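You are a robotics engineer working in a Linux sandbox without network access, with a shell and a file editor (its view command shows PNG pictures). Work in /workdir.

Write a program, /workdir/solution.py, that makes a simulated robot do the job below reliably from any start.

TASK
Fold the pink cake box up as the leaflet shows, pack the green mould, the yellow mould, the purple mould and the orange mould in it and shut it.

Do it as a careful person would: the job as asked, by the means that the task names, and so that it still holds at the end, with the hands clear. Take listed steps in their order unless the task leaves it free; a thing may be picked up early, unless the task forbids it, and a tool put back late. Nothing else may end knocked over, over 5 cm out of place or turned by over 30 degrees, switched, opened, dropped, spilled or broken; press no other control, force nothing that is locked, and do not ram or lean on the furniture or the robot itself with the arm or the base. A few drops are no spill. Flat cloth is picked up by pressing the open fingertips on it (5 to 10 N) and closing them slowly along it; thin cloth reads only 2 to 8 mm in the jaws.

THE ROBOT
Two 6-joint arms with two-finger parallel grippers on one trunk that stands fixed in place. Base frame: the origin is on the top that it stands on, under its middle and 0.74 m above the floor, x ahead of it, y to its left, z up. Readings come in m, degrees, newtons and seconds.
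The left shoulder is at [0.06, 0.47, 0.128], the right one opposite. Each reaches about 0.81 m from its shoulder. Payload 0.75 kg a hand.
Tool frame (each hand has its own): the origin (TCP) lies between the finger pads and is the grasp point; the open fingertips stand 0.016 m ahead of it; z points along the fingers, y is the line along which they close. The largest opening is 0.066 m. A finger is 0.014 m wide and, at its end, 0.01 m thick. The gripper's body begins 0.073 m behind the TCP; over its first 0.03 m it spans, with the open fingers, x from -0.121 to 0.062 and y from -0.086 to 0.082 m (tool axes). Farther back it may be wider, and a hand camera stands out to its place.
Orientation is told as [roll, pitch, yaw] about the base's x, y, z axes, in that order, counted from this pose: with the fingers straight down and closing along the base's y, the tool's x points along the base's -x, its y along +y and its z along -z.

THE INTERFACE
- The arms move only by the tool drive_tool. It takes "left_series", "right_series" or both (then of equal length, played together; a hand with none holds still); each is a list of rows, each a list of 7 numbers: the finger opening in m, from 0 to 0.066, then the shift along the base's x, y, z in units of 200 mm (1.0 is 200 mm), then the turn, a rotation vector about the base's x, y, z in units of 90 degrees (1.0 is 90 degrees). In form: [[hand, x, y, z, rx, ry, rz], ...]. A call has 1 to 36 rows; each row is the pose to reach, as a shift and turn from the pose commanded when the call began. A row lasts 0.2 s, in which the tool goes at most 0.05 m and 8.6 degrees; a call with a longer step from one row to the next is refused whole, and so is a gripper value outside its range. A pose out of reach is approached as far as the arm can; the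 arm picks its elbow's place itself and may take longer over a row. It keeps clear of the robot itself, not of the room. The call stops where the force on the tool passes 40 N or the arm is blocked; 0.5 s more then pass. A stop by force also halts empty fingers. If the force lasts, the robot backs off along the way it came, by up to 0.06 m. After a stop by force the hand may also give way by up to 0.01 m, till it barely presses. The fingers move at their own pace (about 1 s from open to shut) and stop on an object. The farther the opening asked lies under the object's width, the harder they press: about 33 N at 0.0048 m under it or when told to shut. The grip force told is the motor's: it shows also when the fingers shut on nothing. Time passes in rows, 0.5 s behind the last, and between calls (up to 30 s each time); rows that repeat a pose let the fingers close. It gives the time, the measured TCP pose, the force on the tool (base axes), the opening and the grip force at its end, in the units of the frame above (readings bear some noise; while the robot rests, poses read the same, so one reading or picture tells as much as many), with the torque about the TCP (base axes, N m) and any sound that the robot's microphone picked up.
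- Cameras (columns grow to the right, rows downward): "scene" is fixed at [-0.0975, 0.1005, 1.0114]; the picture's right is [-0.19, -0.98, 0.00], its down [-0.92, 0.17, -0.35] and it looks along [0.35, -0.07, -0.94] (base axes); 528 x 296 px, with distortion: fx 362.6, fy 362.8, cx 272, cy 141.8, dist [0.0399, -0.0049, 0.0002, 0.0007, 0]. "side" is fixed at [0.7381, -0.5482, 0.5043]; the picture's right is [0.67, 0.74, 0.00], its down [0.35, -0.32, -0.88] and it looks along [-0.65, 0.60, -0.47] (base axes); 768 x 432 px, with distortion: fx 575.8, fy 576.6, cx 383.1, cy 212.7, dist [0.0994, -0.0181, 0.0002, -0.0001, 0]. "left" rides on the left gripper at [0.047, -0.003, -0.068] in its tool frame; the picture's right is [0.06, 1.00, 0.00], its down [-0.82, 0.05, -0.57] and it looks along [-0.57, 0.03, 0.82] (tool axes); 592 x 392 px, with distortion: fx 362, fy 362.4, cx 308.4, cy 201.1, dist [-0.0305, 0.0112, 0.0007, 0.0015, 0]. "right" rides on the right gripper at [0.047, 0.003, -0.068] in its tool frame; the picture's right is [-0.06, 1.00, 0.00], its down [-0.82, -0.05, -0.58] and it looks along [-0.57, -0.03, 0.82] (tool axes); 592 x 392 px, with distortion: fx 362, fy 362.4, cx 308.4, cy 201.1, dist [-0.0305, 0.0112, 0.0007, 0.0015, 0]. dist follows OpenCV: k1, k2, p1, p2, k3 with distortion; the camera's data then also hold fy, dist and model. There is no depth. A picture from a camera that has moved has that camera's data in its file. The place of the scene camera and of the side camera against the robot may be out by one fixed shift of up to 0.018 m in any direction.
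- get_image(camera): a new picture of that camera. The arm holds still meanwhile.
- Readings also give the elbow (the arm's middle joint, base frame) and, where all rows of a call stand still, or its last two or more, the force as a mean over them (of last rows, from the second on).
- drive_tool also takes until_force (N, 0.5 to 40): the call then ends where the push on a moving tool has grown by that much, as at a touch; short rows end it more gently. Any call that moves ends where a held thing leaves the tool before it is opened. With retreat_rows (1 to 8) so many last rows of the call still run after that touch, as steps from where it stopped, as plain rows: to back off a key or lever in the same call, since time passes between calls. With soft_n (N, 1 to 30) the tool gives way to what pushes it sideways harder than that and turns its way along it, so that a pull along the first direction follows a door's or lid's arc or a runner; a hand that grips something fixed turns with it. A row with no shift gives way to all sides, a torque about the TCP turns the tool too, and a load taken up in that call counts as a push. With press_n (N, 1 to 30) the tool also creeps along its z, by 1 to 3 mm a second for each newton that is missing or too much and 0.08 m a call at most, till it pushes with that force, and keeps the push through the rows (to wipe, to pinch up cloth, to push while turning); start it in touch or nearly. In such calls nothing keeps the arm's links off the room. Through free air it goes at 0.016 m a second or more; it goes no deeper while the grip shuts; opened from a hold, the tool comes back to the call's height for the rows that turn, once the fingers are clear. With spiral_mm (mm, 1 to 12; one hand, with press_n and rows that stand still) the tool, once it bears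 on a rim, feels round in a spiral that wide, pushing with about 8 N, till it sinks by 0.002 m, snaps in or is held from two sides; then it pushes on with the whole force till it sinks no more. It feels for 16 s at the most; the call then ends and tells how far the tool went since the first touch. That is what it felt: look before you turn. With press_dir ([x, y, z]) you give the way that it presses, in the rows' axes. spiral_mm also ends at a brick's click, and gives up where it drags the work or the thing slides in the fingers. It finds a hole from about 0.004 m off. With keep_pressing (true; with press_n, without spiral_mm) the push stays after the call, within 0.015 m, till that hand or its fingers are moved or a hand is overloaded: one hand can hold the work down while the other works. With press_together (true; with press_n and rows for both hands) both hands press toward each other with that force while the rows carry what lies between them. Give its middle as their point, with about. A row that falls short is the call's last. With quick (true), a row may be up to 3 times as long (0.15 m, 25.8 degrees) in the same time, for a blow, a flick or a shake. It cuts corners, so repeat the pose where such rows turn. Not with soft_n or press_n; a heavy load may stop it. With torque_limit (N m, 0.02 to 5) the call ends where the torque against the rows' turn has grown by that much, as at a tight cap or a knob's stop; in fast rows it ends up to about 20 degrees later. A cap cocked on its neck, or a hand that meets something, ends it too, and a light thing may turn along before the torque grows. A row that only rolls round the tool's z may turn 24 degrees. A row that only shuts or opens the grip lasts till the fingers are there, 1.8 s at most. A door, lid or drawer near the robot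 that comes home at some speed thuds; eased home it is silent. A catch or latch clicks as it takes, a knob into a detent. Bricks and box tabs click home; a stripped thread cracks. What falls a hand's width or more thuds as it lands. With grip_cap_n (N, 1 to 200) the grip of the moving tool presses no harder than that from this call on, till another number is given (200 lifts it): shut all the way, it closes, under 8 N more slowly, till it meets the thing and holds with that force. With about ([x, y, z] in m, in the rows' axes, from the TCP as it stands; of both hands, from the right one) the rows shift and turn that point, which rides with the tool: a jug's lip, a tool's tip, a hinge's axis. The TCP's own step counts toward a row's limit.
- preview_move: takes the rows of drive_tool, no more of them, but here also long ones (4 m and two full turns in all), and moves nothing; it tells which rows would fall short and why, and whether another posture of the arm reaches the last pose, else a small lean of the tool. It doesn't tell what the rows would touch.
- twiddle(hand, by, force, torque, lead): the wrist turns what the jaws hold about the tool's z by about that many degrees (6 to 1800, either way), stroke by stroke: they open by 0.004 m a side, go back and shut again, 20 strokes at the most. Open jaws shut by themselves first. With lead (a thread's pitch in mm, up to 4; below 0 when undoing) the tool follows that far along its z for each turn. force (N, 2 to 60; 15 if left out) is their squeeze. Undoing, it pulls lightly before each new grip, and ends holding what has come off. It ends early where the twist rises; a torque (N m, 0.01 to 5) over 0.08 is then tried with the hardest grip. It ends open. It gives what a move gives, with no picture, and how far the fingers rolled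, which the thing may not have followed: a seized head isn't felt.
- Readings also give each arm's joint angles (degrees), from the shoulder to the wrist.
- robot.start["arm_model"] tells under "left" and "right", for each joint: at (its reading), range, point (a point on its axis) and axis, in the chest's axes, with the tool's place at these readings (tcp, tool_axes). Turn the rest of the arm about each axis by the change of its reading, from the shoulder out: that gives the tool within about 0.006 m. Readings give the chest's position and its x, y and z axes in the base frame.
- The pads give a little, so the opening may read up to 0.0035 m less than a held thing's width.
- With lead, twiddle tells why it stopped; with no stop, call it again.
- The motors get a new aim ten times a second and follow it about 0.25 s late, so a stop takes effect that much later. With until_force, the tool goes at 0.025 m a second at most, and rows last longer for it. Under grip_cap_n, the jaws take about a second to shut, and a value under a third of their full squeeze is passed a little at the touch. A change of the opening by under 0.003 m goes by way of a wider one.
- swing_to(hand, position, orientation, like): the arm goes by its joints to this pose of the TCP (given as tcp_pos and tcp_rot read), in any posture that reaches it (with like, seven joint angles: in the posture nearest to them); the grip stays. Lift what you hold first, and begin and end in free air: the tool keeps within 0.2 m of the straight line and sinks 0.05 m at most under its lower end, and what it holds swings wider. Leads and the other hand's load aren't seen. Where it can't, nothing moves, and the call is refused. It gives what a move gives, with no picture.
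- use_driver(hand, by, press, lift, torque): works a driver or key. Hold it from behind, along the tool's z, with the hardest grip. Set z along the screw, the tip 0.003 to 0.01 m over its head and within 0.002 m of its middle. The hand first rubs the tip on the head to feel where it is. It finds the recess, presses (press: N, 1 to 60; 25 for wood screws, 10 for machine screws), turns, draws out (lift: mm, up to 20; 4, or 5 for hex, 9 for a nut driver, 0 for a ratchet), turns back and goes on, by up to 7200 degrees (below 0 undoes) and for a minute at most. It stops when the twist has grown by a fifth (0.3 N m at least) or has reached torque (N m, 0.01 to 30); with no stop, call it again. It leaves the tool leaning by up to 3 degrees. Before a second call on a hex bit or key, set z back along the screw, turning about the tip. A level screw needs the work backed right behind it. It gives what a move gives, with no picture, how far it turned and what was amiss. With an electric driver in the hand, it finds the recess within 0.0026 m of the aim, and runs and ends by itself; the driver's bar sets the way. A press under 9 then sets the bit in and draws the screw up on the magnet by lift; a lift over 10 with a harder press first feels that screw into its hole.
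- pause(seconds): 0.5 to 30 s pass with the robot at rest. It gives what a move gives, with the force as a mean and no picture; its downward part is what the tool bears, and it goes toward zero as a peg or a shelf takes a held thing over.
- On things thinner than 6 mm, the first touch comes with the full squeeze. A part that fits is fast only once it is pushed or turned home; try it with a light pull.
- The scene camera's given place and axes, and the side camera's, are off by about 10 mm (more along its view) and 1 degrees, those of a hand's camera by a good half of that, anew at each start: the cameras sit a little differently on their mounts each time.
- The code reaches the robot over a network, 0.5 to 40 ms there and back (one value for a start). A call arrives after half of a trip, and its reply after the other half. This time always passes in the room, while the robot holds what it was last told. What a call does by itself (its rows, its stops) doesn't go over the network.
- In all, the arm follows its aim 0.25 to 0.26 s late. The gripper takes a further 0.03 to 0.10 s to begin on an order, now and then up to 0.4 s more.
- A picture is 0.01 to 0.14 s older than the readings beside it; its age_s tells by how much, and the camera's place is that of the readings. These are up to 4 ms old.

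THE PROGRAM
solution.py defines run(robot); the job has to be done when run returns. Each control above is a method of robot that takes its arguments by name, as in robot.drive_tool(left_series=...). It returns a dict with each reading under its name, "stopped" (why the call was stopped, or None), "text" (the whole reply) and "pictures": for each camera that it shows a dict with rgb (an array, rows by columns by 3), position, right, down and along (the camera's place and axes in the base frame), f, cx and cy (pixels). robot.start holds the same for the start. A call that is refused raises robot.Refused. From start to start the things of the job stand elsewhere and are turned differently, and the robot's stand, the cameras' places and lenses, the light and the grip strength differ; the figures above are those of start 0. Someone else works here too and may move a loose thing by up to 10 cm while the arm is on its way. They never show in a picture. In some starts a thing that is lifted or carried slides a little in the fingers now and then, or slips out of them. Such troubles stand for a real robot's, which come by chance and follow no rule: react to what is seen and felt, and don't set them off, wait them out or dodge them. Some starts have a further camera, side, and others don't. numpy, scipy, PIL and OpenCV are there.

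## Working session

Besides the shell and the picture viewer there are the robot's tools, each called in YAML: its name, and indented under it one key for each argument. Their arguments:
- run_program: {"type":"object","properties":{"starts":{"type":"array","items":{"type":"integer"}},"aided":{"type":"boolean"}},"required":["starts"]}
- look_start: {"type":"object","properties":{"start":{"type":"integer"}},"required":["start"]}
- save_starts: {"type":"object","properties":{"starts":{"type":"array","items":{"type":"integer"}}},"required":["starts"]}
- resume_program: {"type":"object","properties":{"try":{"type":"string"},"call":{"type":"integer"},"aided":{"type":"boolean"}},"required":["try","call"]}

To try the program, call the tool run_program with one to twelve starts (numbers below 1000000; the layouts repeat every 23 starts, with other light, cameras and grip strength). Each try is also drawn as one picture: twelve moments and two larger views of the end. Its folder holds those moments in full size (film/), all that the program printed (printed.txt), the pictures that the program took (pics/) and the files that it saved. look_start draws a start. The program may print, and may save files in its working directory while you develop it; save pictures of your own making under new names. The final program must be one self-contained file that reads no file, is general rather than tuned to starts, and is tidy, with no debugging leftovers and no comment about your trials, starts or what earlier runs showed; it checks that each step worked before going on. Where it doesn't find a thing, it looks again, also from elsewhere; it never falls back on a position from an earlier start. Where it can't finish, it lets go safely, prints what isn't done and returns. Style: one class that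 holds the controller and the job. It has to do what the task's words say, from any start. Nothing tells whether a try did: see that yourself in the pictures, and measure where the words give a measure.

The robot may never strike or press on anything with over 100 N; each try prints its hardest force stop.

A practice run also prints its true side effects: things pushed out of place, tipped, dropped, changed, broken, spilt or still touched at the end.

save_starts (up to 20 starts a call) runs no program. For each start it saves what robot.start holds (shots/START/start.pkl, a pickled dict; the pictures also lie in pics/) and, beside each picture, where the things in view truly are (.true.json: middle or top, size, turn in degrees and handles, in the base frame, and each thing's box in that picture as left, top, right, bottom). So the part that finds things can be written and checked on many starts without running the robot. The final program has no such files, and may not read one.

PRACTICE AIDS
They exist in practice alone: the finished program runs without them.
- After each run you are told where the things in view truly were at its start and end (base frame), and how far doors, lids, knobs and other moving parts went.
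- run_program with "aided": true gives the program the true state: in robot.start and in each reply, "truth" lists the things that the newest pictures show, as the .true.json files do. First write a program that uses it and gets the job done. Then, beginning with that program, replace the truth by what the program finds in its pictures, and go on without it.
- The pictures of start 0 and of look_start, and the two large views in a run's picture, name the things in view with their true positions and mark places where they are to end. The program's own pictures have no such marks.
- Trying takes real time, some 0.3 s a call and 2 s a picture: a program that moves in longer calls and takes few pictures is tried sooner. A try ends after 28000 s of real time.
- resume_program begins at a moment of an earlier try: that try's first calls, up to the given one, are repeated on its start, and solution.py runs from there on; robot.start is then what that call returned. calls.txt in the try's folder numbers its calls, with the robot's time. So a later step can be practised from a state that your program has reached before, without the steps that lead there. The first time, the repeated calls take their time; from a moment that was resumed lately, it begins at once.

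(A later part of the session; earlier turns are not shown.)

run_program:
  starts: [1,4,6,8,9,10,12,13,14,15,16,17]
  aided: true

```text
start 1: the program ran to its end; ended at 1331 s after 513 calls; force stops 1, the hardest at 42 N; side effects: none; picture: runs/073_start1/film.png
truly, at the start (base frame, m): pink cake box middle [0.217, -0.036, 0.002], turned 126.0 degrees; mould middle [0.157, 0.227, 0.02], turned 42.0 degrees; pink cake box inside top [0.214, -0.039, 0.003], turned 126.0 degrees; mould middle [0.22, 0.282, 0.02], turned 49.0 degrees; mould middle [0.101, 0.289, 0.02], turned 56.0 degrees; mould middle [0.164, 0.345, 0.02], turned 63.0 degrees; pink cake box front wall middle [0.283, 0.011, 0.002], turned to -0.0 degrees (shut 90.0, open 0.0); pink cake box left front ear middle [0.358, -0.093, 0.002], turned to -0.0 degrees (shut 90.0, open 0.0); pink cake box right front ear middle [0.207, 0.115, 0.002], turned to -0.0 degrees (shut 90.0, open 0.0); pink cake box left outer wall middle [0.297, -0.147, 0.002], turned to -0.0 degrees (shut 90.0, open 0.0); pink cake box back wall middle [0.15, -0.085, 0.002], turned to -0.0 degrees (shut 90.0, open 0.0); pink cake box right outer wall middle [0.137, 0.074, 0.002], turned to -0.0 degrees (shut 90.0, open 0.0); pink cake box left wall top middle [0.315, -0.172, 0.002], turned to 0.0 degrees (shut 90.0, open 0.0); pink cake box right wall top middle [0.119, 0.1, 0.002], turned to 0.0 degrees (shut 90.0, open 0.0); pink cake box left back ear middle [0.227, -0.188, 0.002], turned to 0.0 degrees (shut 90.0, open 0.0); pink cake box left inner wall middle [0.333, -0.197, 0.002], turned to 0.0 degrees (shut 90.0, open 0.0)
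truly, at the end (base frame, m): pink cake box middle [0.266, 0.026, 0.002], turned 90.0 degrees; mould middle [0.249, -0.037, 0.013], turned 10.0 degrees; pink cake box inside top [0.262, 0.026, 0.003], turned 90.0 degrees; mould middle [0.248, 0.008, 0.013], turned 47.0 degrees; mould middle [0.25, 0.051, 0.013], turned 29.0 degrees; mould middle [0.251, 0.094, 0.013], turned 60.0 degrees; small white board middle [0.16, 0.286, 0.005], turned 42.0 degrees; pink cake box right wall top middle [0.265, 0.131, 0.058], turned to 84.2 degrees (shut 90.0, open 0.0); pink cake box right front ear middle [0.297, 0.131, 0.029], turned to 89.5 degrees (shut 90.0, open 0.0); pink cake box right outer wall middle [0.265, 0.135, 0.03], turned to 89.5 degrees (shut 90.0, open 0.0); pink cake box right inner wall middle [0.265, 0.128, 0.031], turned to 95.0 degrees (shut 90.0, open 0.0); pink cake box right lid wing middle [0.265, 0.123, 0.035], turned to 90.6 degrees (shut 90.0, open 0.0); pink cake box right back ear middle [0.236, 0.131, 0.028], turned to 89.5 degrees (shut 90.0, open 0.0); pink cake box left wall top middle [0.266, -0.079, 0.058], turned to 85.0 degrees (shut 90.0, open 0.0); pink cake box left front ear middle [0.297, -0.079, 0.029], turned to 89.5 degrees (shut 90.0, open 0.0); pink cake box left outer wall middle [0.266, -0.082, 0.03], turned to 89.5 degrees (shut 90.0, open 0.0)
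truly, parts that move: pink cake box front wall turns from 90 (shut) to 0 (open) degrees: -0 at the start, -0 to 147.5 on the way, 87.9 at the end; pink cake box left front ear turns from 90 (shut) to 0 (open) degrees: -0 at the start, -26.8 to 170.7 on the way, 89.5 at the end; pink cake box right front ear turns from 90 (shut) to 0 (open) degrees: -0 at the start, -26.8 to 155.1 on the way, 89.5 at the end; pink cake box left outer wall turns from 90 (shut) to 0 (open) degrees: -0 at the start, -0 to 91.1 on the way, 89.5 at the end; pink cake box back wall turns from 90 (shut) to 0 (open) degrees: -0 at the start, -0.2 to 155.6 on the way, 91.4 at the end; pink cake box right outer wall turns from 90 (shut) to 0 (open) degrees: -0 at the start, -0 to 90.6 on the way, 89.5 at the end; pink cake box left wall top turns from 90 (shut) to 0 (open) degrees: 0 at the start, 0 to 98.5 on the way, 85 at the end; pink cake box right wall top turns from 90 (shut) to 0 (open) degrees: 0 at the start, 0 to 98.4 on the way, 84.2 at the end
Trouble with getting the green mould packed: the green mould is no longer where it was; Trouble with getting the green mould packed: the green mould is no longer where it was; Trouble with getting the green mould packed: the green mould is no longer where it was; Trouble with getting the purple mould packed: stopped in row 3 (left hand): the force on the tool passed its l; The box is packed and shut.;

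start 4: the program ran to its end; ended at 1063 s after 417 calls; force stops 0; side effects: none; picture: runs/073_start4/film.png
truly, at the start (base frame, m): pink cake box middle [0.21, -0.105, 0.002], turned 67.0 degrees; mould middle [0.106, 0.249, 0.02], turned -68.0 degrees; pink cake box inside top [0.206, -0.104, 0.003], turned 67.0 degrees; mould middle [0.137, 0.171, 0.02], turned -61.0 degrees; mould middle [0.184, 0.28, 0.02], turned -54.0 degrees; mould middle [0.215, 0.202, 0.02], turned -47.0 degrees; pink cake box left front ear middle [0.234, -0.255, 0.002], turned to -0.0 degrees (shut 90.0, open 0.0); pink cake box left inner wall middle [0.132, -0.288, 0.002], turned to 0.0 degrees (shut 90.0, open 0.0); pink cake box left wall top middle [0.144, -0.26, 0.002], turned to 0.0 degrees (shut 90.0, open 0.0); pink cake box left outer wall middle [0.157, -0.231, 0.002], turned to -0.0 degrees (shut 90.0, open 0.0); pink cake box front wall middle [0.285, -0.137, 0.002], turned to -0.0 degrees (shut 90.0, open 0.0); small white board middle [0.16, 0.226, 0.005], turned -68.0 degrees
truly, at the end (base frame, m): pink cake box middle [0.273, 0.026, 0.002], turned 90.0 degrees; mould middle [0.253, -0.037, 0.013], turned -38.0 degrees; pink cake box inside top [0.269, 0.026, 0.003], turned 90.0 degrees; mould middle [0.257, 0.007, 0.013], turned -152.0 degrees; mould middle [0.26, 0.05, 0.013], turned -59.0 degrees; mould middle [0.259, 0.094, 0.013], turned -76.0 degrees; pink cake box right wall top middle [0.272, 0.132, 0.058], turned to 83.9 degrees (shut 90.0, open 0.0); small white board middle [0.158, 0.224, 0.005], turned -68.0 degrees; pink cake box right front ear middle [0.303, 0.132, 0.029], turned to 89.5 degrees (shut 90.0,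 open 0.0); pink cake box right outer wall middle [0.272, 0.135, 0.03], turned to 89.5 degrees (shut 90.0, open 0.0); pink cake box right inner wall middle [0.272, 0.128, 0.031], turned to 95.3 degrees (shut 90.0, open 0.0); pink cake box right lid wing middle [0.272, 0.123, 0.035], turned to 91.3 degrees (shut 90.0, open 0.0); pink cake box right back ear middle [0.242, 0.131, 0.028], turned to 89.5 degrees (shut 90.0, open 0.0); pink cake box left wall top middle [0.274, -0.079, 0.058], turned to 85.7 degrees (shut 90.0, open 0.0); pink cake box left front ear middle [0.305, -0.079, 0.029], turned to 89.5 degrees (shut 90.0, open 0.0); pink cake box left outer wall middle [0.274, -0.082, 0.03], turned to 89.5 degrees (shut 90.0, open 0.0)
truly, parts that move: pink cake box left front ear turns from 90 (shut) to 0 (open) degrees: -0 at the start, -26 to 159.4 on the way, 89.5 at the end; pink cake box left inner wall turns from 90 (shut) to 0 (open) degrees: 0 at the start, 0 to 112.1 on the way, 93.7 at the end; pink cake box left wall top turns from 90 (shut) to 0 (open) degrees: 0 at the start, 0 to 98.5 on the way, 85.7 at the end; pink cake box left outer wall turns from 90 (shut) to 0 (open) degrees: -0 at the start, -0 to 90.6 on the way, 89.5 at the end; pink cake box front wall turns from 90 (shut) to 0 (open) degrees: -0 at the start, -0 to 147.3 on the way, 88.6 at the end; pink cake box left back ear turns from 90 (shut) to 0 (open) degrees: 0 at the start, -38.9 to 145.9 on the way, 89.5 at the end; pink cake box back wall turns from 90 (shut) to 0 (open) degrees: -0 at the start, -0.1 to 156.3 on the way, 91.4 at the end; pink cake box right front ear turns from 90 (shut) to 0 (open) degrees: -0 at the start, -26 to 157.5 on the way, 89.5 at the end
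Trouble with getting the green mould packed: the green mould was not found; The box is packed and shut.;

start 6: the program ran to its end; ended at 1277 s after 489 calls; force stops 0; side effects: none; picture: runs/073_start6/film.png
truly, at the start (base frame, m): pink cake box middle [0.188, -0.077, 0.002], turned 118.0 degrees; mould middle [0.248, 0.32, 0.02], turned -177.0 degrees; pink cake box inside top [0.184, -0.079, 0.003], turned 118.0 degrees; mould middle [0.164, 0.315, 0.02], turned -170.0 degrees; mould middle [0.253, 0.236, 0.02], turned -163.0 degrees; mould middle [0.169, 0.231, 0.02], turned -156.0 degrees; small white board middle [0.209, 0.276, 0.005], turned -177.0 degrees; pink cake box left inner wall middle [0.28, -0.252, 0.002], turned to 0.0 degrees (shut 90.0, open 0.0); pink cake box left wall top middle [0.266, -0.225, 0.002], turned to 0.0 degrees (shut 90.0, open 0.0); pink cake box left outer wall middle [0.251, -0.198, 0.002], turned to -0.0 degrees (shut 90.0, open 0.0); pink cake box right front ear middle [0.199, 0.075, 0.002], turned to -0.0 degrees (shut 90.0, open 0.0); pink cake box left front ear middle [0.319, -0.153, 0.002], turned to -0.0 degrees (shut 90.0, open 0.0); pink cake box left back ear middle [0.176, -0.228, 0.002], turned to 0.0 degrees (shut 90.0, open 0.0); pink cake box right inner wall middle [0.095, 0.099, 0.002], turned to 0.0 degrees (shut 90.0, open 0.0); pink cake box right wall top middle [0.109, 0.072, 0.002], turned to 0.0 degrees (shut 90.0, open 0.0); pink cake box left lid wing middle [0.098, -0.257, 0.002], turned to 0.0 degrees (shut 90.0, open 0.0)
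truly, at the end (base frame, m): pink cake box middle [0.245, 0.037, 0.002], turned 90.0 degrees; mould middle [0.229, -0.031, 0.013], turned 179.0 degrees; pink cake box inside top [0.241, 0.037, 0.003], turned 90.0 degrees; mould middle [0.23, 0.011, 0.013], turned -167.0 degrees; mould middle [0.237, 0.058, 0.013], turned -164.0 degrees; mould middle [0.228, 0.104, 0.013], turned 179.0 degrees; small white board middle [0.208, 0.276, 0.005], turned -177.0 degrees; pink cake box right wall top middle [0.245, 0.142, 0.058], turned to 87.1 degrees (shut 90.0, open 0.0); pink cake box right front ear middle [0.277, 0.142, 0.029], turned to 89.5 degrees (shut 90.0, open 0.0); pink cake box right outer wall middle [0.245, 0.145, 0.03], turned to 89.5 degrees (shut 90.0, open 0.0); pink cake box right inner wall middle [0.245, 0.138, 0.03], turned to 92.4 degrees (shut 90.0, open 0.0); pink cake box right lid wing middle [0.245, 0.133, 0.035], turned to 91.8 degrees (shut 90.0, open 0.0); pink cake box right back ear middle [0.216, 0.142, 0.028], turned to 89.5 degrees (shut 90.0, open 0.0); pink cake box left wall top middle [0.245, -0.068, 0.058], turned to 85.4 degrees (shut 90.0, open 0.0); pink cake box left front ear middle [0.277, -0.068, 0.029], turned to 89.5 degrees (shut 90.0, open 0.0); pink cake box left outer wall middle [0.245, -0.072, 0.03], turned to 89.5 degrees (shut 90.0, open 0.0)
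truly, parts that move: pink cake box left inner wall turns from 90 (shut) to 0 (open) degrees: 0 at the start, 0 to 110.8 on the way, 93.8 at the end; pink cake box left wall top turns from 90 (shut) to 0 (open) degrees: 0 at the start, 0 to 98.8 on the way, 85.4 at the end; pink cake box left outer wall turns from 90 (shut) to 0 (open) degrees: -0 at the start, -0 to 90.9 on the way, 89.5 at the end; pink cake box right front ear turns from 90 (shut) to 0 (open) degrees: -0 at the start, -25.1 to 156.6 on the way, 89.5 at the end; pink cake box left front ear turns from 90 (shut) to 0 (open) degrees: -0 at the start, -25.1 to 168 on the way, 89.5 at the end; pink cake box left back ear turns from 90 (shut) to 0 (open) degrees: 0 at the start, -40.2 to 144.6 on the way, 89.5 at the end; pink cake box right inner wall turns from 90 (shut) to 0 (open) degrees: 0 at the start, 0 to 110.9 on the way, 92.4 at the end; pink cake box right wall top turns from 90 (shut) to 0 (open) degrees: 0 at the start, 0 to 98.9 on the way, 87.1 at the end
Trouble with getting the green mould packed: the green mould was not found; Trouble with getting the purple mould packed: the purple mould is not in the left hand; The box is packed and shut.;

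start 8: the program ran to its end; ended at 1270 s after 484 calls; force stops 0; side effects: none; picture: runs/073_start8/film.png
truly, at the start (base frame, m): pink cake box middle [0.189, -0.118, 0.002], turned 89.0 degrees; mould middle [0.048, 0.302, 0.02], turned -117.0 degrees; pink cake box inside top [0.185, -0.118, 0.003], turned 89.0 degrees; mould middle [0.01, 0.227, 0.02], turned -110.0 degrees; mould middle [0.123, 0.264, 0.02], turned -103.0 degrees; mould middle [0.085, 0.189, 0.02], turned -96.0 degrees; pink cake box left front ear middle [0.267, -0.248, 0.002], turned to -0.0 degrees (shut 90.0, open 0.0); pink cake box left inner wall middle [0.185, -0.317, 0.002], turned to 0.0 degrees (shut 90.0, open 0.0); pink cake box left wall top middle [0.186, -0.286, 0.002], turned to 0.0 degrees (shut 90.0, open 0.0); pink cake box left outer wall middle [0.186, -0.254, 0.002], turned to -0.0 degrees (shut 90.0, open 0.0); small white board middle [0.067, 0.245, 0.005], turned -117.0 degrees; pink cake box left back ear middle [0.106, -0.245, 0.002], turned to 0.0 degrees (shut 90.0, open 0.0); pink cake box front wall middle [0.271, -0.119, 0.002], turned to -0.0 degrees (shut 90.0, open 0.0); pink cake box right inner wall middle [0.192, 0.081, 0.002], turned to 0.0 degrees (shut 90.0, open 0.0)
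truly, at the end (base frame, m): pink cake box middle [0.245, 0.033, 0.002], turned 90.0 degrees; mould middle [0.231, -0.032, 0.013], turned -28.0 degrees; pink cake box inside top [0.241, 0.033, 0.003], turned 90.0 degrees; mould middle [0.233, 0.011, 0.013], turned -18.0 degrees; mould middle [0.233, 0.055, 0.013], turned -128.0 degrees; mould middle [0.229, 0.101, 0.013], turned 174.0 degrees; pink cake box right wall top middle [0.246, 0.139, 0.058], turned to 85.2 degrees (shut 90.0, open 0.0); pink cake box right front ear middle [0.277, 0.138, 0.029], turned to 89.5 degrees (shut 90.0, open 0.0); pink cake box right outer wall middle [0.246, 0.142, 0.03], turned to 89.5 degrees (shut 90.0, open 0.0); pink cake box right inner wall middle [0.246, 0.135, 0.031], turned to 94.6 degrees (shut 90.0, open 0.0); pink cake box right lid wing middle [0.245, 0.131, 0.035], turned to 88.7 degrees (shut 90.0, open 0.0); pink cake box right back ear middle [0.216, 0.139, 0.028], turned to 89.5 degrees (shut 90.0, open 0.0); small white board middle [0.067, 0.244, 0.005], turned -117.0 degrees; pink cake box left wall top middle [0.244, -0.072, 0.058], turned to 84.2 degrees (shut 90.0, open 0.0); pink cake box left front ear middle [0.276, -0.072, 0.029], turned to 89.5 degrees (shut 90.0, open 0.0); pink cake box left outer wall middle [0.244, -0.075, 0.03], turned to 89.5 degrees (shut 90.0, open 0.0)
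truly, parts that move: pink cake box left front ear turns from 90 (shut) to 0 (open) degrees: -0 at the start, -25.3 to 159.3 on the way, 89.5 at the end; pink cake box left inner wall turns from 90 (shut) to 0 (open) degrees: 0 at the start, -0.1 to 111.6 on the way, 95 at the end; pink cake box left wall top turns from 90 (shut) to 0 (open) degrees: 0 at the start, 0 to 98.3 on the way, 84.2 at the end; pink cake box left outer wall turns from 90 (shut) to 0 (open) degrees: -0 at the start, -0.7 to 90.9 on the way, 89.5 at the end; pink cake box left back ear turns from 90 (shut) to 0 (open) degrees: 0 at the start, -38.7 to 144.1 on the way, 89.5 at the end; pink cake box front wall turns from 90 (shut) to 0 (open) degrees: -0 at the start, -0 to 147 on the way, 87.8 at the end; pink cake box right inner wall turns from 90 (shut) to 0 (open) degrees: 0 at the start, 0 to 111.7 on the way, 94.6 at the end; pink cake box left lid wing turns from 90 (shut) to 0 (open) degrees: 0 at the start, 0 to 158.3 on the way, 88.9 at the end
Trouble with getting the green mould packed: the green mould was not found; The box is packed and shut.;

start 9: the program ran to its end; ended at 1149 s after 424 calls; force stops 3, the hardest at 43 N; side effects: none; picture: runs/073_start9/film.png
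truly, at the start (base frame, m): pink cake box middle [0.29, 0.056, 0.002], turned 105.0 degrees; mould middle [0.124, 0.333, 0.021], turned -166.0 degrees; pink cake box inside top [0.287, 0.055, 0.003], turned 105.0 degrees; mould middle [0.042, 0.313, 0.021], turned -159.0 degrees; mould middle [0.143, 0.251, 0.021], turned -152.0 degrees; mould middle [0.062, 0.231, 0.021], turned -145.0 degrees; pink cake box right inner wall middle [0.239, 0.248, 0.002], turned to 0.0 degrees (shut 90.0, open 0.0); pink cake box right front ear middle [0.335, 0.201, 0.002], turned to -0.0 degrees (shut 90.0, open 0.0); pink cake box right wall top middle [0.247, 0.218, 0.002], turned to -0.0 degrees (shut 90.0, open 0.0); pink cake box left inner wall middle [0.342, -0.136, 0.002], turned to -0.0 degrees (shut 90.0, open 0.0); pink cake box right outer wall middle [0.255, 0.188, 0.002], turned to -0.0 degrees (shut 90.0, open 0.0); pink cake box left wall top middle [0.334, -0.106, 0.002], turned to -0.0 degrees (shut 90.0, open 0.0); small white board middle [0.093, 0.282, 0.005], turned -166.0 degrees; pink cake box left outer wall middle [0.326, -0.076, 0.002], turned to -0.0 degrees (shut 90.0, open 0.0); pink cake box right back ear middle [0.179, 0.159, 0.002], turned to 0.0 degrees (shut 90.0, open 0.0)
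truly, at the end (base frame, m): pink cake box middle [0.351, -0.073, 0.002], turned 48.0 degrees; mould middle [0.276, -0.11, 0.013], turned -165.0 degrees; pink cake box inside top [0.348, -0.07, 0.003], turned 48.0 degrees; mould middle [0.291, 0.059, 0.01], turned 38.0 degrees; mould middle [0.143, 0.251, 0.02], turned -153.0 degrees; mould middle [0.061, 0.231, 0.02], turned -146.0 degrees; pink cake box left lid wing middle [0.264, -0.152, 0.091], turned to -11.4 degrees (shut 90.0, open 0.0); pink cake box left front ear middle [0.303, -0.171, 0.029], turned to 89.5 degrees (shut 90.0, open 0.0); pink cake box left wall top middle [0.28, -0.15, 0.057], turned to 95.0 degrees (shut 90.0, open 0.0); pink cake box left outer wall middle [0.278, -0.153, 0.03], turned to 89.5 degrees (shut 90.0, open 0.0); pink cake box left inner wall middle [0.283, -0.148, 0.029], turned to 84.9 degrees (shut 90.0, open 0.0); pink cake box tuck flap middle [0.375, -0.094, 0.142], turned to -58.8 degrees (shut 90.0, open 0.0); small white board middle [0.093, 0.282, 0.005], turned -167.0 degrees; pink cake box left back ear middle [0.258, -0.13, 0.028], turned to 89.5 degrees (shut 90.0, open 0.0); pink cake box front wall middle [0.392, -0.11, 0.029], turned to 88.5 degrees (shut 90.0, open 0.0); pink cake box lid middle [0.344, -0.066, 0.087], turned to 54.0 degrees (shut 90.0, open 0.0)
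truly, parts that move: pink cake box right inner wall turns from 90 (shut) to 0 (open) degrees: 0 at the start, 0 to 112.4 on the way, 85.1 at the end; pink cake box right front ear turns from 90 (shut) to 0 (open) degrees: -0 at the start, -27.1 to 156.9 on the way, 89.5 at the end; pink cake box right wall top turns from 90 (shut) to 0 (open) degrees: -0 at the start, -0 to 98.9 on the way, 95 at the end; pink cake box left inner wall turns from 90 (shut) to 0 (open) degrees: -0 at the start, -0 to 112.3 on the way, 84.9 at the end; pink cake box right outer wall turns from 90 (shut) to 0 (open) degrees: -0 at the start, -0 to 90.6 on the way, 89.5 at the end; pink cake box left wall top turns from 90 (shut) to 0 (open) degrees: -0 at the start, -0 to 98.7 on the way, 95 at the end; pink cake box left outer wall turns from 90 (shut) to 0 (open) degrees: -0 at the start, -0 to 90.8 on the way, 89.5 at the end; pink cake box right back ear turns from 90 (shut) to 0 (open) degrees: 0 at the start, -55.4 to 143.4 on the way, 89.5 at the end
Trouble with getting the green mould packed: the green mould was not found; Trouble with getting the yellow mould packed: stopped in row 5 (left hand): the force on the tool passed its l; Trouble with letting go: stopped in row 1 (left hand): the force on the tool passed its limit at 40 N (the rea; Trouble with letting go: row 1 steps farther than a row can; nothing moved; Trouble with letting go: row 1 steps farther than a row can; nothing moved; Trouble with letting go: row 2 steps farther than a row can; nothing moved; Trouble with letting go: row 2 steps farther than a row can; nothing moved; Trouble with letting go: row 2 steps farther than a row can; nothing moved; Trouble with getting the green mould packed: the green mould was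 not found; Trouble with getting the yellow mould packed: stopped in row 8 (left hand): the force on the tool passed its l; Not done: the yellow mould packed, the purple mould packed, the orange mould packed, the tuck flap folded, the;

start 10: the program ran to its end; ended at 1149 s after 446 calls; force stops 0; side effects: none; picture: runs/073_start10/film.png
truly, at the start (base frame, m): pink cake box middle [0.185, -0.127, 0.002], turned 64.0 degrees; mould middle [0.166, 0.24, 0.02], turned 72.0 degrees; pink cake box inside top [0.181, -0.126, 0.003], turned 64.0 degrees; mould middle [0.192, 0.32, 0.02], turned 79.0 degrees; mould middle [0.086, 0.266, 0.02], turned 86.0 degrees; mould middle [0.112, 0.346, 0.02], turned 93.0 degrees; small white board middle [0.139, 0.293, 0.005], turned 72.0 degrees; pink cake box left front ear middle [0.202, -0.278, 0.002], turned to -0.0 degrees (shut 90.0, open 0.0); pink cake box front wall middle [0.259, -0.163, 0.002], turned to -0.0 degrees (shut 90.0, open 0.0); pink cake box left inner wall middle [0.099, -0.306, 0.002], turned to 0.0 degrees (shut 90.0, open 0.0); pink cake box left wall top middle [0.112, -0.279, 0.002], turned to 0.0 degrees (shut 90.0, open 0.0); pink cake box left outer wall middle [0.126, -0.25, 0.002], turned to -0.0 degrees (shut 90.0, open 0.0); pink cake box right inner wall middle [0.271, 0.052, 0.002], turned to 0.0 degrees (shut 90.0, open 0.0); pink cake box right wall top middle [0.258, 0.024, 0.002], turned to 0.0 degrees (shut 90.0, open 0.0)
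truly, at the end (base frame, m): pink cake box middle [0.307, 0.087, 0.002], turned 81.0 degrees; mould middle [0.282, 0.014, 0.013], turned 60.0 degrees; pink cake box inside top [0.303, 0.088, 0.003], turned 81.0 degrees; mould middle [0.283, 0.071, 0.013], turned 78.0 degrees; mould middle [0.297, 0.117, 0.013], turned 108.0 degrees; mould middle [0.3, 0.164, 0.013], turned 148.0 degrees; pink cake box right lid wing middle [0.324, 0.182, 0.071], turned to 90.4 degrees (shut 90.0, open 0.0); pink cake box right wall top middle [0.323, 0.191, 0.058], turned to 84.7 degrees (shut 90.0, open 0.0); pink cake box right outer wall middle [0.323, 0.194, 0.03], turned to 89.5 degrees (shut 90.0, open 0.0); pink cake box right back ear middle [0.293, 0.196, 0.028], turned to 89.5 degrees (shut 90.0, open 0.0); pink cake box right inner wall middle [0.322, 0.187, 0.031], turned to 94.5 degrees (shut 90.0, open 0.0); pink cake box right front ear middle [0.352, 0.186, 0.028], turned to 89.5 degrees (shut 90.0, open 0.0); small white board middle [0.139, 0.293, 0.005], turned 72.0 degrees; pink cake box lid middle [0.297, 0.089, 0.088], turned to 53.6 degrees (shut 90.0, open 0.0); pink cake box tuck flap middle [0.362, 0.079, 0.109], turned to 55.3 degrees (shut 90.0, open 0.0); pink cake box back wall middle [0.254, 0.095, 0.03], turned to 91.4 degrees (shut 90.0, open 0.0)
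truly, parts that move: pink cake box left front ear turns from 90 (shut) to 0 (open) degrees: -0 at the start, -26.1 to 167.9 on the way, 89.5 at the end; pink cake box front wall turns from 90 (shut) to 0 (open) degrees: -0 at the start, -0 to 147.3 on the way, 91.4 at the end; pink cake box left inner wall turns from 90 (shut) to 0 (open) degrees: 0 at the start, 0 to 111.1 on the way, 93.9 at the end; pink cake box left wall top turns from 90 (shut) to 0 (open) degrees: 0 at the start, 0 to 98.6 on the way, 85.4 at the end; pink cake box left outer wall turns from 90 (shut) to 0 (open) degrees: -0 at the start, -0 to 90.9 on the way, 89.5 at the end; pink cake box right inner wall turns from 90 (shut) to 0 (open) degrees: 0 at the start, 0 to 111 on the way, 94.5 at the end; pink cake box right wall top turns from 90 (shut) to 0 (open) degrees: 0 at the start, 0 to 98.5 on the way, 84.7 at the end; pink cake box left back ear turns from 90 (shut) to 0 (open) degrees: 0 at the start, -37.5 to 145.9 on the way, 89.5 at the end
Trouble with getting the green mould packed: the green mould was not found; Not done: the lid shut;

start 12: the program ran to its end; ended at 1316 s after 484 calls; force stops 0; side effects: none; picture: runs/073_start12/film.png
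truly, at the start (base frame, m): pink cake box middle [0.156, -0.022, 0.002], turned 106.0 degrees; mould middle [0.108, 0.334, 0.021], turned 173.0 degrees; pink cake box inside top [0.152, -0.023, 0.003], turned 106.0 degrees; mould middle [0.024, 0.344, 0.021], turned -180.0 degrees; mould middle [0.098, 0.251, 0.021], turned -173.0 degrees; mould middle [0.014, 0.261, 0.021], turned -166.0 degrees; small white board middle [0.061, 0.298, 0.006], turned 173.0 degrees; pink cake box right front ear middle [0.199, 0.123, 0.002], turned to -0.0 degrees (shut 90.0, open 0.0); pink cake box right inner wall middle [0.102, 0.169, 0.002], turned to -0.0 degrees (shut 90.0, open 0.0); pink cake box left inner wall middle [0.209, -0.214, 0.002], turned to -0.0 degrees (shut 90.0, open 0.0); pink cake box right wall top middle [0.111, 0.14, 0.002], turned to -0.0 degrees (shut 90.0, open 0.0); pink cake box right outer wall middle [0.119, 0.109, 0.002], turned to 0.0 degrees (shut 90.0, open 0.0)
truly, at the end (base frame, m): pink cake box middle [0.24, 0.124, 0.002], turned 76.0 degrees; mould middle [0.199, 0.058, 0.013], turned -143.0 degrees; pink cake box inside top [0.236, 0.125, 0.003], turned 76.0 degrees; mould middle [0.217, 0.106, 0.013], turned -108.0 degrees; mould middle [0.226, 0.159, 0.013], turned 143.0 degrees; mould middle [0.241, 0.202, 0.013], turned -149.0 degrees; pink cake box right lid wing middle [0.266, 0.217, 0.072], turned to 90.3 degrees (shut 90.0, open 0.0); pink cake box right wall top middle [0.265, 0.226, 0.058], turned to 84.6 degrees (shut 90.0, open 0.0); pink cake box right outer wall middle [0.266, 0.229, 0.03], turned to 89.5 degrees (shut 90.0, open 0.0); pink cake box right front ear middle [0.294, 0.218, 0.028], turned to 89.5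 degrees (shut 90.0, open 0.0); pink cake box right inner wall middle [0.264, 0.222, 0.031], turned to 94.6 degrees (shut 90.0, open 0.0); pink cake box right back ear middle [0.236, 0.233, 0.028], turned to 89.5 degrees (shut 90.0, open 0.0); pink cake box tuck flap middle [0.294, 0.11, 0.11], turned to 54.5 degrees (shut 90.0, open 0.0); pink cake box lid middle [0.23, 0.126, 0.088], turned to 53.3 degrees (shut 90.0, open 0.0); pink cake box front wall middle [0.291, 0.111, 0.029], turned to 91.4 degrees (shut 90.0, open 0.0); pink cake box back wall middle [0.188, 0.136, 0.03], turned to 91.4 degrees (shut 90.0, open 0.0)
truly, parts that move: pink cake box right front ear turns from 90 (shut) to 0 (open) degrees: -0 at the start, -25.4 to 153.9 on the way, 89.5 at the end; pink cake box right inner wall turns from 90 (shut) to 0 (open) degrees: -0 at the start, -0 to 111.3 on the way, 94.6 at the end; pink cake box left inner wall turns from 90 (shut) to 0 (open) degrees: -0 at the start, -0 to 111.1 on the way, 92.7 at the end; pink cake box right wall top turns from 90 (shut) to 0 (open) degrees: -0 at the start, -0 to 99 on the way, 84.6 at the end; pink cake box right outer wall turns from 90 (shut) to 0 (open) degrees: 0 at the start, 0 to 90.6 on the way, 89.5 at the end; pink cake box left wall top turns from 90 (shut) to 0 (open) degrees: -0 at the start, -0 to 98.6 on the way, 86.7 at the end; pink cake box left outer wall turns from 90 (shut) to 0 (open) degrees: -0 at the start, -0 to 91 on the way, 89.5 at the end; pink cake box left front ear turns from 90 (shut) to 0 (open) degrees: 0 at the start, -25.4 to 167.7 on the way, 89.5 at the end
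Trouble with getting the green mould packed: the green mould was not found; Trouble with getting the purple mould packed: the purple mould is no longer where it was; Not done: the lid shut;

start 13: the program ran to its end; ended at 971 s after 420 calls; force stops 0; side effects: none; picture: runs/073_start13/film.png
truly, at the start (base frame, m): pink cake box middle [0.189, -0.049, 0.002], turned 67.0 degrees; mould middle [0.214, 0.351, 0.02], turned -142.0 degrees; pink cake box inside top [0.185, -0.047, 0.003], turned 67.0 degrees; mould middle [0.148, 0.299, 0.02], turned -135.0 degrees; mould middle [0.266, 0.285, 0.02], turned -128.0 degrees; mould middle [0.2, 0.233, 0.02], turned -121.0 degrees; pink cake box right front ear middle [0.314, 0.037, 0.002], turned to -0.0 degrees (shut 90.0, open 0.0); pink cake box right outer wall middle [0.243, 0.076, 0.002], turned to -0.0 degrees (shut 90.0, open 0.0); pink cake box front wall middle [0.264, -0.081, 0.002], turned to -0.0 degrees (shut 90.0, open 0.0); pink cake box right wall top middle [0.256, 0.105, 0.002], turned to 0.0 degrees (shut 90.0, open 0.0); pink cake box right inner wall middle [0.268, 0.133, 0.002], turned to 0.0 degrees (shut 90.0, open 0.0); pink cake box right back ear middle [0.166, 0.101, 0.002], turned to 0.0 degrees (shut 90.0, open 0.0); pink cake box back wall middle [0.113, -0.016, 0.002], turned to -0.0 degrees (shut 90.0, open 0.0); small white board middle [0.207, 0.292, 0.005], turned -142.0 degrees; pink cake box left front ear middle [0.212, -0.199, 0.002], turned to -0.0 degrees (shut 90.0, open 0.0); pink cake box left outer wall middle [0.134, -0.174, 0.002], turned to -0.0 degrees (shut 90.0, open 0.0)
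truly, at the end (base frame, m): pink cake box middle [0.296, 0.027, 0.002], turned 90.0 degrees; mould middle [0.273, -0.037, 0.013], turned -141.0 degrees; pink cake box inside top [0.292, 0.027, 0.003], turned 90.0 degrees; mould middle [0.282, 0.005, 0.013], turned -134.0 degrees; mould middle [0.282, 0.048, 0.013], turned -151.0 degrees; mould middle [0.2, 0.233, 0.02], turned -121.0 degrees; small white board middle [0.207, 0.292, 0.005], turned -142.0 degrees; pink cake box right lid wing middle [0.234, 0.144, 0.111], turned to 0.9 degrees (shut 90.0, open 0.0); pink cake box right wall top middle [0.295, 0.132, 0.058], turned to 84.8 degrees (shut 90.0, open 0.0); pink cake box right outer wall middle [0.295, 0.135, 0.03], turned to 89.5 degrees (shut 90.0, open 0.0); pink cake box right front ear middle [0.326, 0.132, 0.029], turned to 89.4 degrees (shut 90.0, open 0.0); pink cake box right inner wall middle [0.295, 0.128, 0.031], turned to 94.4 degrees (shut 90.0, open 0.0); pink cake box right back ear middle [0.263, 0.132, 0.03], turned to 89.4 degrees (shut 90.0, open 0.0); pink cake box left lid wing middle [0.236, -0.091, 0.111], turned to 0.5 degrees (shut 90.0, open 0.0); pink cake box left wall top middle [0.296, -0.078, 0.058], turned to 85.4 degrees (shut 90.0, open 0.0); pink cake box left outer wall middle [0.296, -0.082, 0.03], turned to 89.5 degrees (shut 90.0, open 0.0)
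truly, parts that move: pink cake box right front ear turns from 90 (shut) to 0 (open) degrees: -0 at the start, -26.6 to 155.3 on the way, 89.4 at the end; pink cake box right outer wall turns from 90 (shut) to 0 (open) degrees: -0 at the start, -0 to 90.8 on the way, 89.5 at the end; pink cake box front wall turns from 90 (shut) to 0 (open) degrees: -0 at the start, -0 to 147.4 on the way, 88.3 at the end; pink cake box right wall top turns from 90 (shut) to 0 (open) degrees: 0 at the start, 0 to 98.7 on the way, 84.8 at the end; pink cake box right inner wall turns from 90 (shut) to 0 (open) degrees: 0 at the start, 0 to 112.3 on the way, 94.4 at the end; pink cake box right back ear turns from 90 (shut) to 0 (open) degrees: 0 at the start, -57.6 to 145.3 on the way, 89.4 at the end; pink cake box back wall turns from 90 (shut) to 0 (open) degrees: -0 at the start, -0.2 to 156.1 on the way, 86.2 at the end; pink cake box left front ear turns from 90 (shut) to 0 (open) degrees: -0 at the start, -26.6 to 159.1 on the way, 89.4 at the end
Trouble with getting the green mould packed: the green mould was not found; Not done: the purple mould packed, the orange mould packed, the tuck flap folded, the wing+ folded, the wing- ;

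start 14: the program ran to its end; ended at 998 s after 395 calls; force stops 0; side effects: none; picture: runs/073_start14/film.png
truly, at the start (base frame, m): pink cake box middle [0.159, -0.149, 0.002], turned 53.0 degrees; mould middle [0.094, 0.223, 0.02], turned 62.0 degrees; pink cake box inside top [0.156, -0.147, 0.003], turned 53.0 degrees; mould middle [0.134, 0.297, 0.02], turned 69.0 degrees; mould middle [0.02, 0.263, 0.02], turned 76.0 degrees; mould middle [0.06, 0.337, 0.02], turned 83.0 degrees; pink cake box left front ear middle [0.146, -0.301, 0.002], turned to -0.0 degrees (shut 90.0, open 0.0); pink cake box front wall middle [0.224, -0.199, 0.002], turned to -0.0 degrees (shut 90.0, open 0.0); small white board middle [0.077, 0.28, 0.005], turned 62.0 degrees; pink cake box left outer wall middle [0.077, -0.258, 0.002], turned to -0.0 degrees (shut 90.0, open 0.0); pink cake box left wall top middle [0.058, -0.284, 0.002], turned to 0.0 degrees (shut 90.0, open 0.0); pink cake box right front ear middle [0.301, -0.095, 0.002], turned to -0.0 degrees (shut 90.0, open 0.0); pink cake box left inner wall middle [0.04, -0.308, 0.002], turned to 0.0 degrees (shut 90.0, open 0.0)
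truly, at the end (base frame, m): pink cake box middle [0.274, 0.022, 0.002], turned 90.0 degrees; mould middle [0.259, -0.043, 0.013], turned 55.0 degrees; pink cake box inside top [0.27, 0.022, 0.003], turned 90.0 degrees; mould middle [0.26, 0.002, 0.013], turned 101.0 degrees; mould middle [0.263, 0.045, 0.013], turned 106.0 degrees; mould middle [0.26, 0.09, 0.013], turned 175.0 degrees; pink cake box right wall top middle [0.274, 0.127, 0.058], turned to 83.3 degrees (shut 90.0, open 0.0); pink cake box right front ear middle [0.306, 0.127, 0.029], turned to 89.5 degrees (shut 90.0, open 0.0); pink cake box right outer wall middle [0.274, 0.131, 0.03], turned to 89.5 degrees (shut 90.0, open 0.0); pink cake box right inner wall middle [0.274, 0.124, 0.031], turned to 95.9 degrees (shut 90.0, open 0.0); pink cake box right lid wing middle [0.274, 0.119, 0.035], turned to 91.7 degrees (shut 90.0, open 0.0); pink cake box right back ear middle [0.245, 0.127, 0.028], turned to 89.5 degrees (shut 90.0, open 0.0); small white board middle [0.077, 0.28, 0.005], turned 62.0 degrees; pink cake box left wall top middle [0.274, -0.083, 0.058], turned to 84.8 degrees (shut 90.0, open 0.0); pink cake box left front ear middle [0.305, -0.083, 0.029], turned to 89.5 degrees (shut 90.0, open 0.0); pink cake box left outer wall middle [0.274, -0.086, 0.03], turned to 89.5 degrees (shut 90.0, open 0.0)
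truly, parts that move: pink cake box left front ear turns from 90 (shut) to 0 (open) degrees: -0 at the start, -25.1 to 156.7 on the way, 89.5 at the end; pink cake box front wall turns from 90 (shut) to 0 (open) degrees: -0 at the start, -0 to 147 on the way, 87.9 at the end; pink cake box left outer wall turns from 90 (shut) to 0 (open) degrees: -0 at the start, -0.2 to 90.6 on the way, 89.5 at the end; pink cake box left wall top turns from 90 (shut) to 0 (open) degrees: 0 at the start, 0 to 98.2 on the way, 84.8 at the end; pink cake box right front ear turns from 90 (shut) to 0 (open) degrees: -0 at the start, -25.1 to 154.6 on the way, 89.5 at the end; pink cake box left inner wall turns from 90 (shut) to 0 (open) degrees: 0 at the start, 0 to 112.2 on the way, 94.5 at the end; pink cake box left back ear turns from 90 (shut) to 0 (open) degrees: 0 at the start, -36.2 to 144.3 on the way, 89.5 at the end; pink cake box right outer wall turns from 90 (shut) to 0 (open) degrees: -0 at the start, -0 to 90.6 on the way, 89.5 at the end
The box is packed and shut.;

start 15: the program ran to its end; ended at 1163 s after 435 calls; force stops 0; side effects: none; picture: runs/073_start15/film.png
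truly, at the start (base frame, m): pink cake box middle [0.245, -0.081, 0.002], turned 79.0 degrees; mould middle [0.057, 0.333, 0.02], turned -99.0 degrees; pink cake box inside top [0.241, -0.08, 0.003], turned 79.0 degrees; mould middle [0.044, 0.25, 0.02], turned -92.0 degrees; mould middle [0.14, 0.319, 0.02], turned -85.0 degrees; mould middle [0.127, 0.237, 0.02], turned -78.0 degrees; pink cake box right outer wall middle [0.271, 0.053, 0.002], turned to -0.0 degrees (shut 90.0, open 0.0); pink cake box right front ear middle [0.349, 0.029, 0.002], turned to -0.0 degrees (shut 90.0, open 0.0); pink cake box right wall top middle [0.277, 0.083, 0.002], turned to 0.0 degrees (shut 90.0, open 0.0); pink cake box front wall middle [0.325, -0.097, 0.002], turned to -0.0 degrees (shut 90.0, open 0.0); pink cake box right inner wall middle [0.283, 0.114, 0.002], turned to 0.0 degrees (shut 90.0, open 0.0); pink cake box right back ear middle [0.19, 0.061, 0.002], turned to 0.0 degrees (shut 90.0, open 0.0); pink cake box back wall middle [0.164, -0.065, 0.002], turned to -0.0 degrees (shut 90.0, open 0.0); pink cake box right lid wing middle [0.107, 0.066, 0.002], turned to 0.0 degrees (shut 90.0, open 0.0); pink cake box lid middle [0.085, -0.05, 0.002], turned to -0.0 degrees (shut 90.0, open 0.0); pink cake box left front ear middle [0.299, -0.223, 0.002], turned to -0.0 degrees (shut 90.0, open 0.0)
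truly, at the end (base frame, m): pink cake box middle [0.3, 0.065, 0.002], turned 87.0 degrees; mould middle [0.277, -0.008, 0.013], turned -12.0 degrees; pink cake box inside top [0.296, 0.066, 0.003], turned 87.0 degrees; mould middle [0.278, 0.046, 0.013], turned -34.0 degrees; mould middle [0.286, 0.095, 0.013], turned -58.0 degrees; mould middle [0.29, 0.143, 0.013], turned -78.0 degrees; pink cake box right lid wing middle [0.308, 0.162, 0.072], turned to 88.8 degrees (shut 90.0, open 0.0); pink cake box right wall top middle [0.306, 0.17, 0.058], turned to 81.1 degrees (shut 90.0, open 0.0); pink cake box right outer wall middle [0.306, 0.174, 0.03], turned to 89.6 degrees (shut 90.0, open 0.0); pink cake box right front ear middle [0.336, 0.169, 0.028], turned to 89.5 degrees (shut 90.0, open 0.0); pink cake box right inner wall middle [0.306, 0.167, 0.031], turned to 98.1 degrees (shut 90.0, open 0.0); pink cake box right back ear middle [0.276, 0.172, 0.028], turned to 89.5 degrees (shut 90.0, open 0.0); small white board middle [0.091, 0.285, 0.005], turned -100.0 degrees; pink cake box tuck flap middle [0.356, 0.062, 0.11], turned to 55.4 degrees (shut 90.0, open 0.0); pink cake box lid middle [0.29, 0.066, 0.088], turned to 53.2 degrees (shut 90.0, open 0.0); pink cake box front wall middle [0.353, 0.062, 0.029], turned to 91.4 degrees (shut 90.0, open 0.0)
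truly, parts that move: pink cake box right outer wall turns from 90 (shut) to 0 (open) degrees: -0 at the start, -0 to 90.5 on the way, 89.6 at the end; pink cake box right front ear turns from 90 (shut) to 0 (open) degrees: -0 at the start, -26.7 to 156.4 on the way, 89.5 at the end; pink cake box right wall top turns from 90 (shut) to 0 (open) degrees: 0 at the start, 0 to 98.4 on the way, 81.1 at the end; pink cake box front wall turns from 90 (shut) to 0 (open) degrees: -0 at the start, -0 to 147.5 on the way, 91.4 at the end; pink cake box right inner wall turns from 90 (shut) to 0 (open) degrees: 0 at the start, 0 to 111.8 on the way, 98.1 at the end; pink cake box right back ear turns from 90 (shut) to 0 (open) degrees: 0 at the start, -52.8 to 140.6 on the way, 89.5 at the end; pink cake box back wall turns from 90 (shut) to 0 (open) degrees: -0 at the start, -0.1 to 154.7 on the way, 91.4 at the end; pink cake box right lid wing turns from 90 (shut) to 0 (open) degrees: 0 at the start, 0 to 152.7 on the way, 88.8 at the end
Trouble with getting the green mould packed: the green mould was not found; Not done: the lid shut;

start 16: the program ran to its end; ended at 1264 s after 512 calls; force stops 0; side effects: none; picture: runs/073_start16/film.png
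truly, at the start (base frame, m): pink cake box middle [0.166, -0.018, 0.002], turned 71.0 degrees; mould middle [0.0, 0.26, 0.02], turned -27.0 degrees; pink cake box inside top [0.163, -0.016, 0.003], turned 71.0 degrees; mould middle [0.074, 0.221, 0.02], turned -20.0 degrees; mould middle [0.039, 0.334, 0.02], turned -13.0 degrees; mould middle [0.113, 0.296, 0.02], turned -6.0 degrees; pink cake box right front ear middle [0.285, 0.077, 0.002], turned to -0.0 degrees (shut 90.0, open 0.0); pink cake box front wall middle [0.244, -0.044, 0.002], turned to -0.0 degrees (shut 90.0, open 0.0); pink cake box right outer wall middle [0.211, 0.111, 0.002], turned to -0.0 degrees (shut 90.0, open 0.0); pink cake box right wall top middle [0.221, 0.141, 0.002], turned to 0.0 degrees (shut 90.0, open 0.0); pink cake box right inner wall middle [0.231, 0.17, 0.002], turned to 0.0 degrees (shut 90.0, open 0.0); pink cake box right back ear middle [0.132, 0.13, 0.002], turned to 0.0 degrees (shut 90.0, open 0.0); pink cake box back wall middle [0.089, 0.009, 0.002], turned to -0.0 degrees (shut 90.0, open 0.0); pink cake box left front ear middle [0.201, -0.165, 0.002], turned to -0.0 degrees (shut 90.0, open 0.0); pink cake box left outer wall middle [0.122, -0.147, 0.002], turned to -0.0 degrees (shut 90.0, open 0.0); pink cake box left wall top middle [0.112, -0.176, 0.002], turned to 0.0 degrees (shut 90.0, open 0.0)
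truly, at the end (base frame, m): pink cake box middle [0.269, 0.019, 0.002], turned 89.0 degrees; mould middle [0.247, -0.052, 0.013], turned 68.0 degrees; pink cake box inside top [0.265, 0.019, 0.003], turned 89.0 degrees; mould middle [0.255, -0.009, 0.013], turned -23.0 degrees; mould middle [0.245, 0.04, 0.013], turned 109.0 degrees; mould middle [0.256, 0.088, 0.013], turned 24.0 degrees; pink cake box right wall top middle [0.271, 0.125, 0.058], turned to 85.7 degrees (shut 90.0, open 0.0); pink cake box right front ear middle [0.302, 0.124, 0.029], turned to 89.5 degrees (shut 90.0, open 0.0); pink cake box right outer wall middle [0.271, 0.128, 0.03], turned to 89.5 degrees (shut 90.0, open 0.0); pink cake box right inner wall middle [0.271, 0.121, 0.031], turned to 93.7 degrees (shut 90.0, open 0.0); pink cake box right lid wing middle [0.27, 0.116, 0.035], turned to 91.9 degrees (shut 90.0, open 0.0); pink cake box right back ear middle [0.241, 0.125, 0.028], turned to 89.5 degrees (shut 90.0, open 0.0); pink cake box left wall top middle [0.267, -0.086, 0.058], turned to 86.3 degrees (shut 90.0, open 0.0); small white board middle [0.056, 0.278, 0.005], turned -27.0 degrees; pink cake box left front ear middle [0.298, -0.086, 0.029], turned to 89.4 degrees (shut 90.0, open 0.0); pink cake box left outer wall middle [0.267, -0.089, 0.03], turned to 89.5 degrees (shut 90.0, open 0.0)
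truly, parts that move: pink cake box right front ear turns from 90 (shut) to 0 (open) degrees: -0 at the start, -27.2 to 156.5 on the way, 89.5 at the end; pink cake box front wall turns from 90 (shut) to 0 (open) degrees: -0 at the start, -0 to 147.6 on the way, 87.7 at the end; pink cake box right outer wall turns from 90 (shut) to 0 (open) degrees: -0 at the start, -0 to 90.6 on the way, 89.5 at the end; pink cake box right wall top turns from 90 (shut) to 0 (open) degrees: 0 at the start, 0 to 99.1 on the way, 85.7 at the end; pink cake box right inner wall turns from 90 (shut) to 0 (open) degrees: 0 at the start, 0 to 111.7 on the way, 93.7 at the end; pink cake box right back ear turns from 90 (shut) to 0 (open) degrees: 0 at the start, -55 to 143.9 on the way, 89.5 at the end; pink cake box back wall turns from 90 (shut) to 0 (open) degrees: -0 at the start, -0.2 to 155.3 on the way, 91.4 at the end; pink cake box left front ear turns from 90 (shut) to 0 (open) degrees: -0 at the start, -27.2 to 157.5 on the way, 89.4 at the end
Trouble with getting the green mould packed: the green mould was not found; Trouble with getting the orange mould packed: the orange mould is no longer where it was; The box is packed and shut.;

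start 17: the program ran to its end; ended at 1020 s after 408 calls; force stops 0; side effects: none; picture: runs/073_start17/film.png
truly, at the start (base frame, m): pink cake box middle [0.242, -0.057, 0.002], turned 114.0 degrees; mould middle [0.198, 0.243, 0.02], turned -8.0 degrees; pink cake box inside top [0.239, -0.059, 0.003], turned 114.0 degrees; mould middle [0.281, 0.232, 0.02], turned -1.0 degrees; mould middle [0.209, 0.326, 0.02], turned 6.0 degrees; mould middle [0.292, 0.315, 0.02], turned 13.0 degrees; pink cake box front wall middle [0.317, -0.024, 0.002], turned to -0.0 degrees (shut 90.0, open 0.0); pink cake box right front ear middle [0.264, 0.093, 0.002], turned to -0.0 degrees (shut 90.0, open 0.0); pink cake box right outer wall middle [0.187, 0.068, 0.002], turned to -0.0 degrees (shut 90.0, open 0.0); pink cake box right wall top middle [0.174, 0.096, 0.002], turned to 0.0 degrees (shut 90.0, open 0.0); pink cake box back wall middle [0.167, -0.09, 0.002], turned to -0.0 degrees (shut 90.0, open 0.0); pink cake box right inner wall middle [0.162, 0.124, 0.002], turned to 0.0 degrees (shut 90.0, open 0.0); pink cake box right back ear middle [0.117, 0.028, 0.002], turned to 0.0 degrees (shut 90.0, open 0.0); pink cake box left front ear middle [0.368, -0.142, 0.002], turned to -0.0 degrees (shut 90.0, open 0.0); pink cake box left outer wall middle [0.298, -0.182, 0.002], turned to -0.0 degrees (shut 90.0, open 0.0); pink cake box left wall top middle [0.311, -0.211, 0.002], turned to 0.0 degrees (shut 90.0, open 0.0)
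truly, at the end (base frame, m): pink cake box middle [0.265, 0.021, 0.002], turned 89.0 degrees; mould middle [0.247, -0.042, 0.013], turned -37.0 degrees; pink cake box inside top [0.261, 0.021, 0.003], turned 89.0 degrees; mould middle [0.247, 0.002, 0.013], turned -2.0 degrees; mould middle [0.254, 0.045, 0.013], turned 5.0 degrees; mould middle [0.253, 0.089, 0.013], turned 15.0 degrees; small white board middle [0.245, 0.279, 0.005], turned -8.0 degrees; pink cake box right wall top middle [0.267, 0.126, 0.058], turned to 84.2 degrees (shut 90.0, open 0.0); pink cake box right front ear middle [0.298, 0.126, 0.029], turned to 89.5 degrees (shut 90.0, open 0.0); pink cake box right outer wall middle [0.267, 0.13, 0.03], turned to 89.5 degrees (shut 90.0, open 0.0); pink cake box right inner wall middle [0.267, 0.122, 0.031], turned to 95.1 degrees (shut 90.0, open 0.0); pink cake box right lid wing middle [0.266, 0.118, 0.035], turned to 91.0 degrees (shut 90.0, open 0.0); pink cake box right back ear middle [0.237, 0.127, 0.028], turned to 89.5 degrees (shut 90.0, open 0.0); pink cake box left wall top middle [0.263, -0.084, 0.058], turned to 85.4 degrees (shut 90.0, open 0.0); pink cake box left front ear middle [0.295, -0.085, 0.029], turned to 89.5 degrees (shut 90.0, open 0.0); pink cake box left outer wall middle [0.263, -0.087, 0.03], turned to 89.5 degrees (shut 90.0, open 0.0)
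truly, parts that move: pink cake box front wall turns from 90 (shut) to 0 (open) degrees: -0 at the start, -0 to 147.7 on the way, 88.4 at the end; pink cake box right front ear turns from 90 (shut) to 0 (open) degrees: -0 at the start, -27.5 to 158.2 on the way, 89.5 at the end; pink cake box right outer wall turns from 90 (shut) to 0 (open) degrees: -0 at the start, -0 to 90.6 on the way, 89.5 at the end; pink cake box right wall top turns from 90 (shut) to 0 (open) degrees: 0 at the start, 0 to 97.9 on the way, 84.2 at the end; pink cake box back wall turns from 90 (shut) to 0 (open) degrees: -0 at the start, -0.1 to 154.7 on the way, 91.4 at the end; pink cake box right inner wall turns from 90 (shut) to 0 (open) degrees: 0 at the start, 0 to 112.1 on the way, 95.1 at the end; pink cake box right back ear turns from 90 (shut) to 0 (open) degrees: 0 at the start, -52.7 to 141.7 on the way, 89.5 at the end; pink cake box left front ear turns from 90 (shut) to 0 (open) degrees: -0 at the start, -27.5 to 158.1 on the way, 89.5 at the end
Trouble with getting the green mould packed: the green mould was not found; The box is packed and shut.;
```

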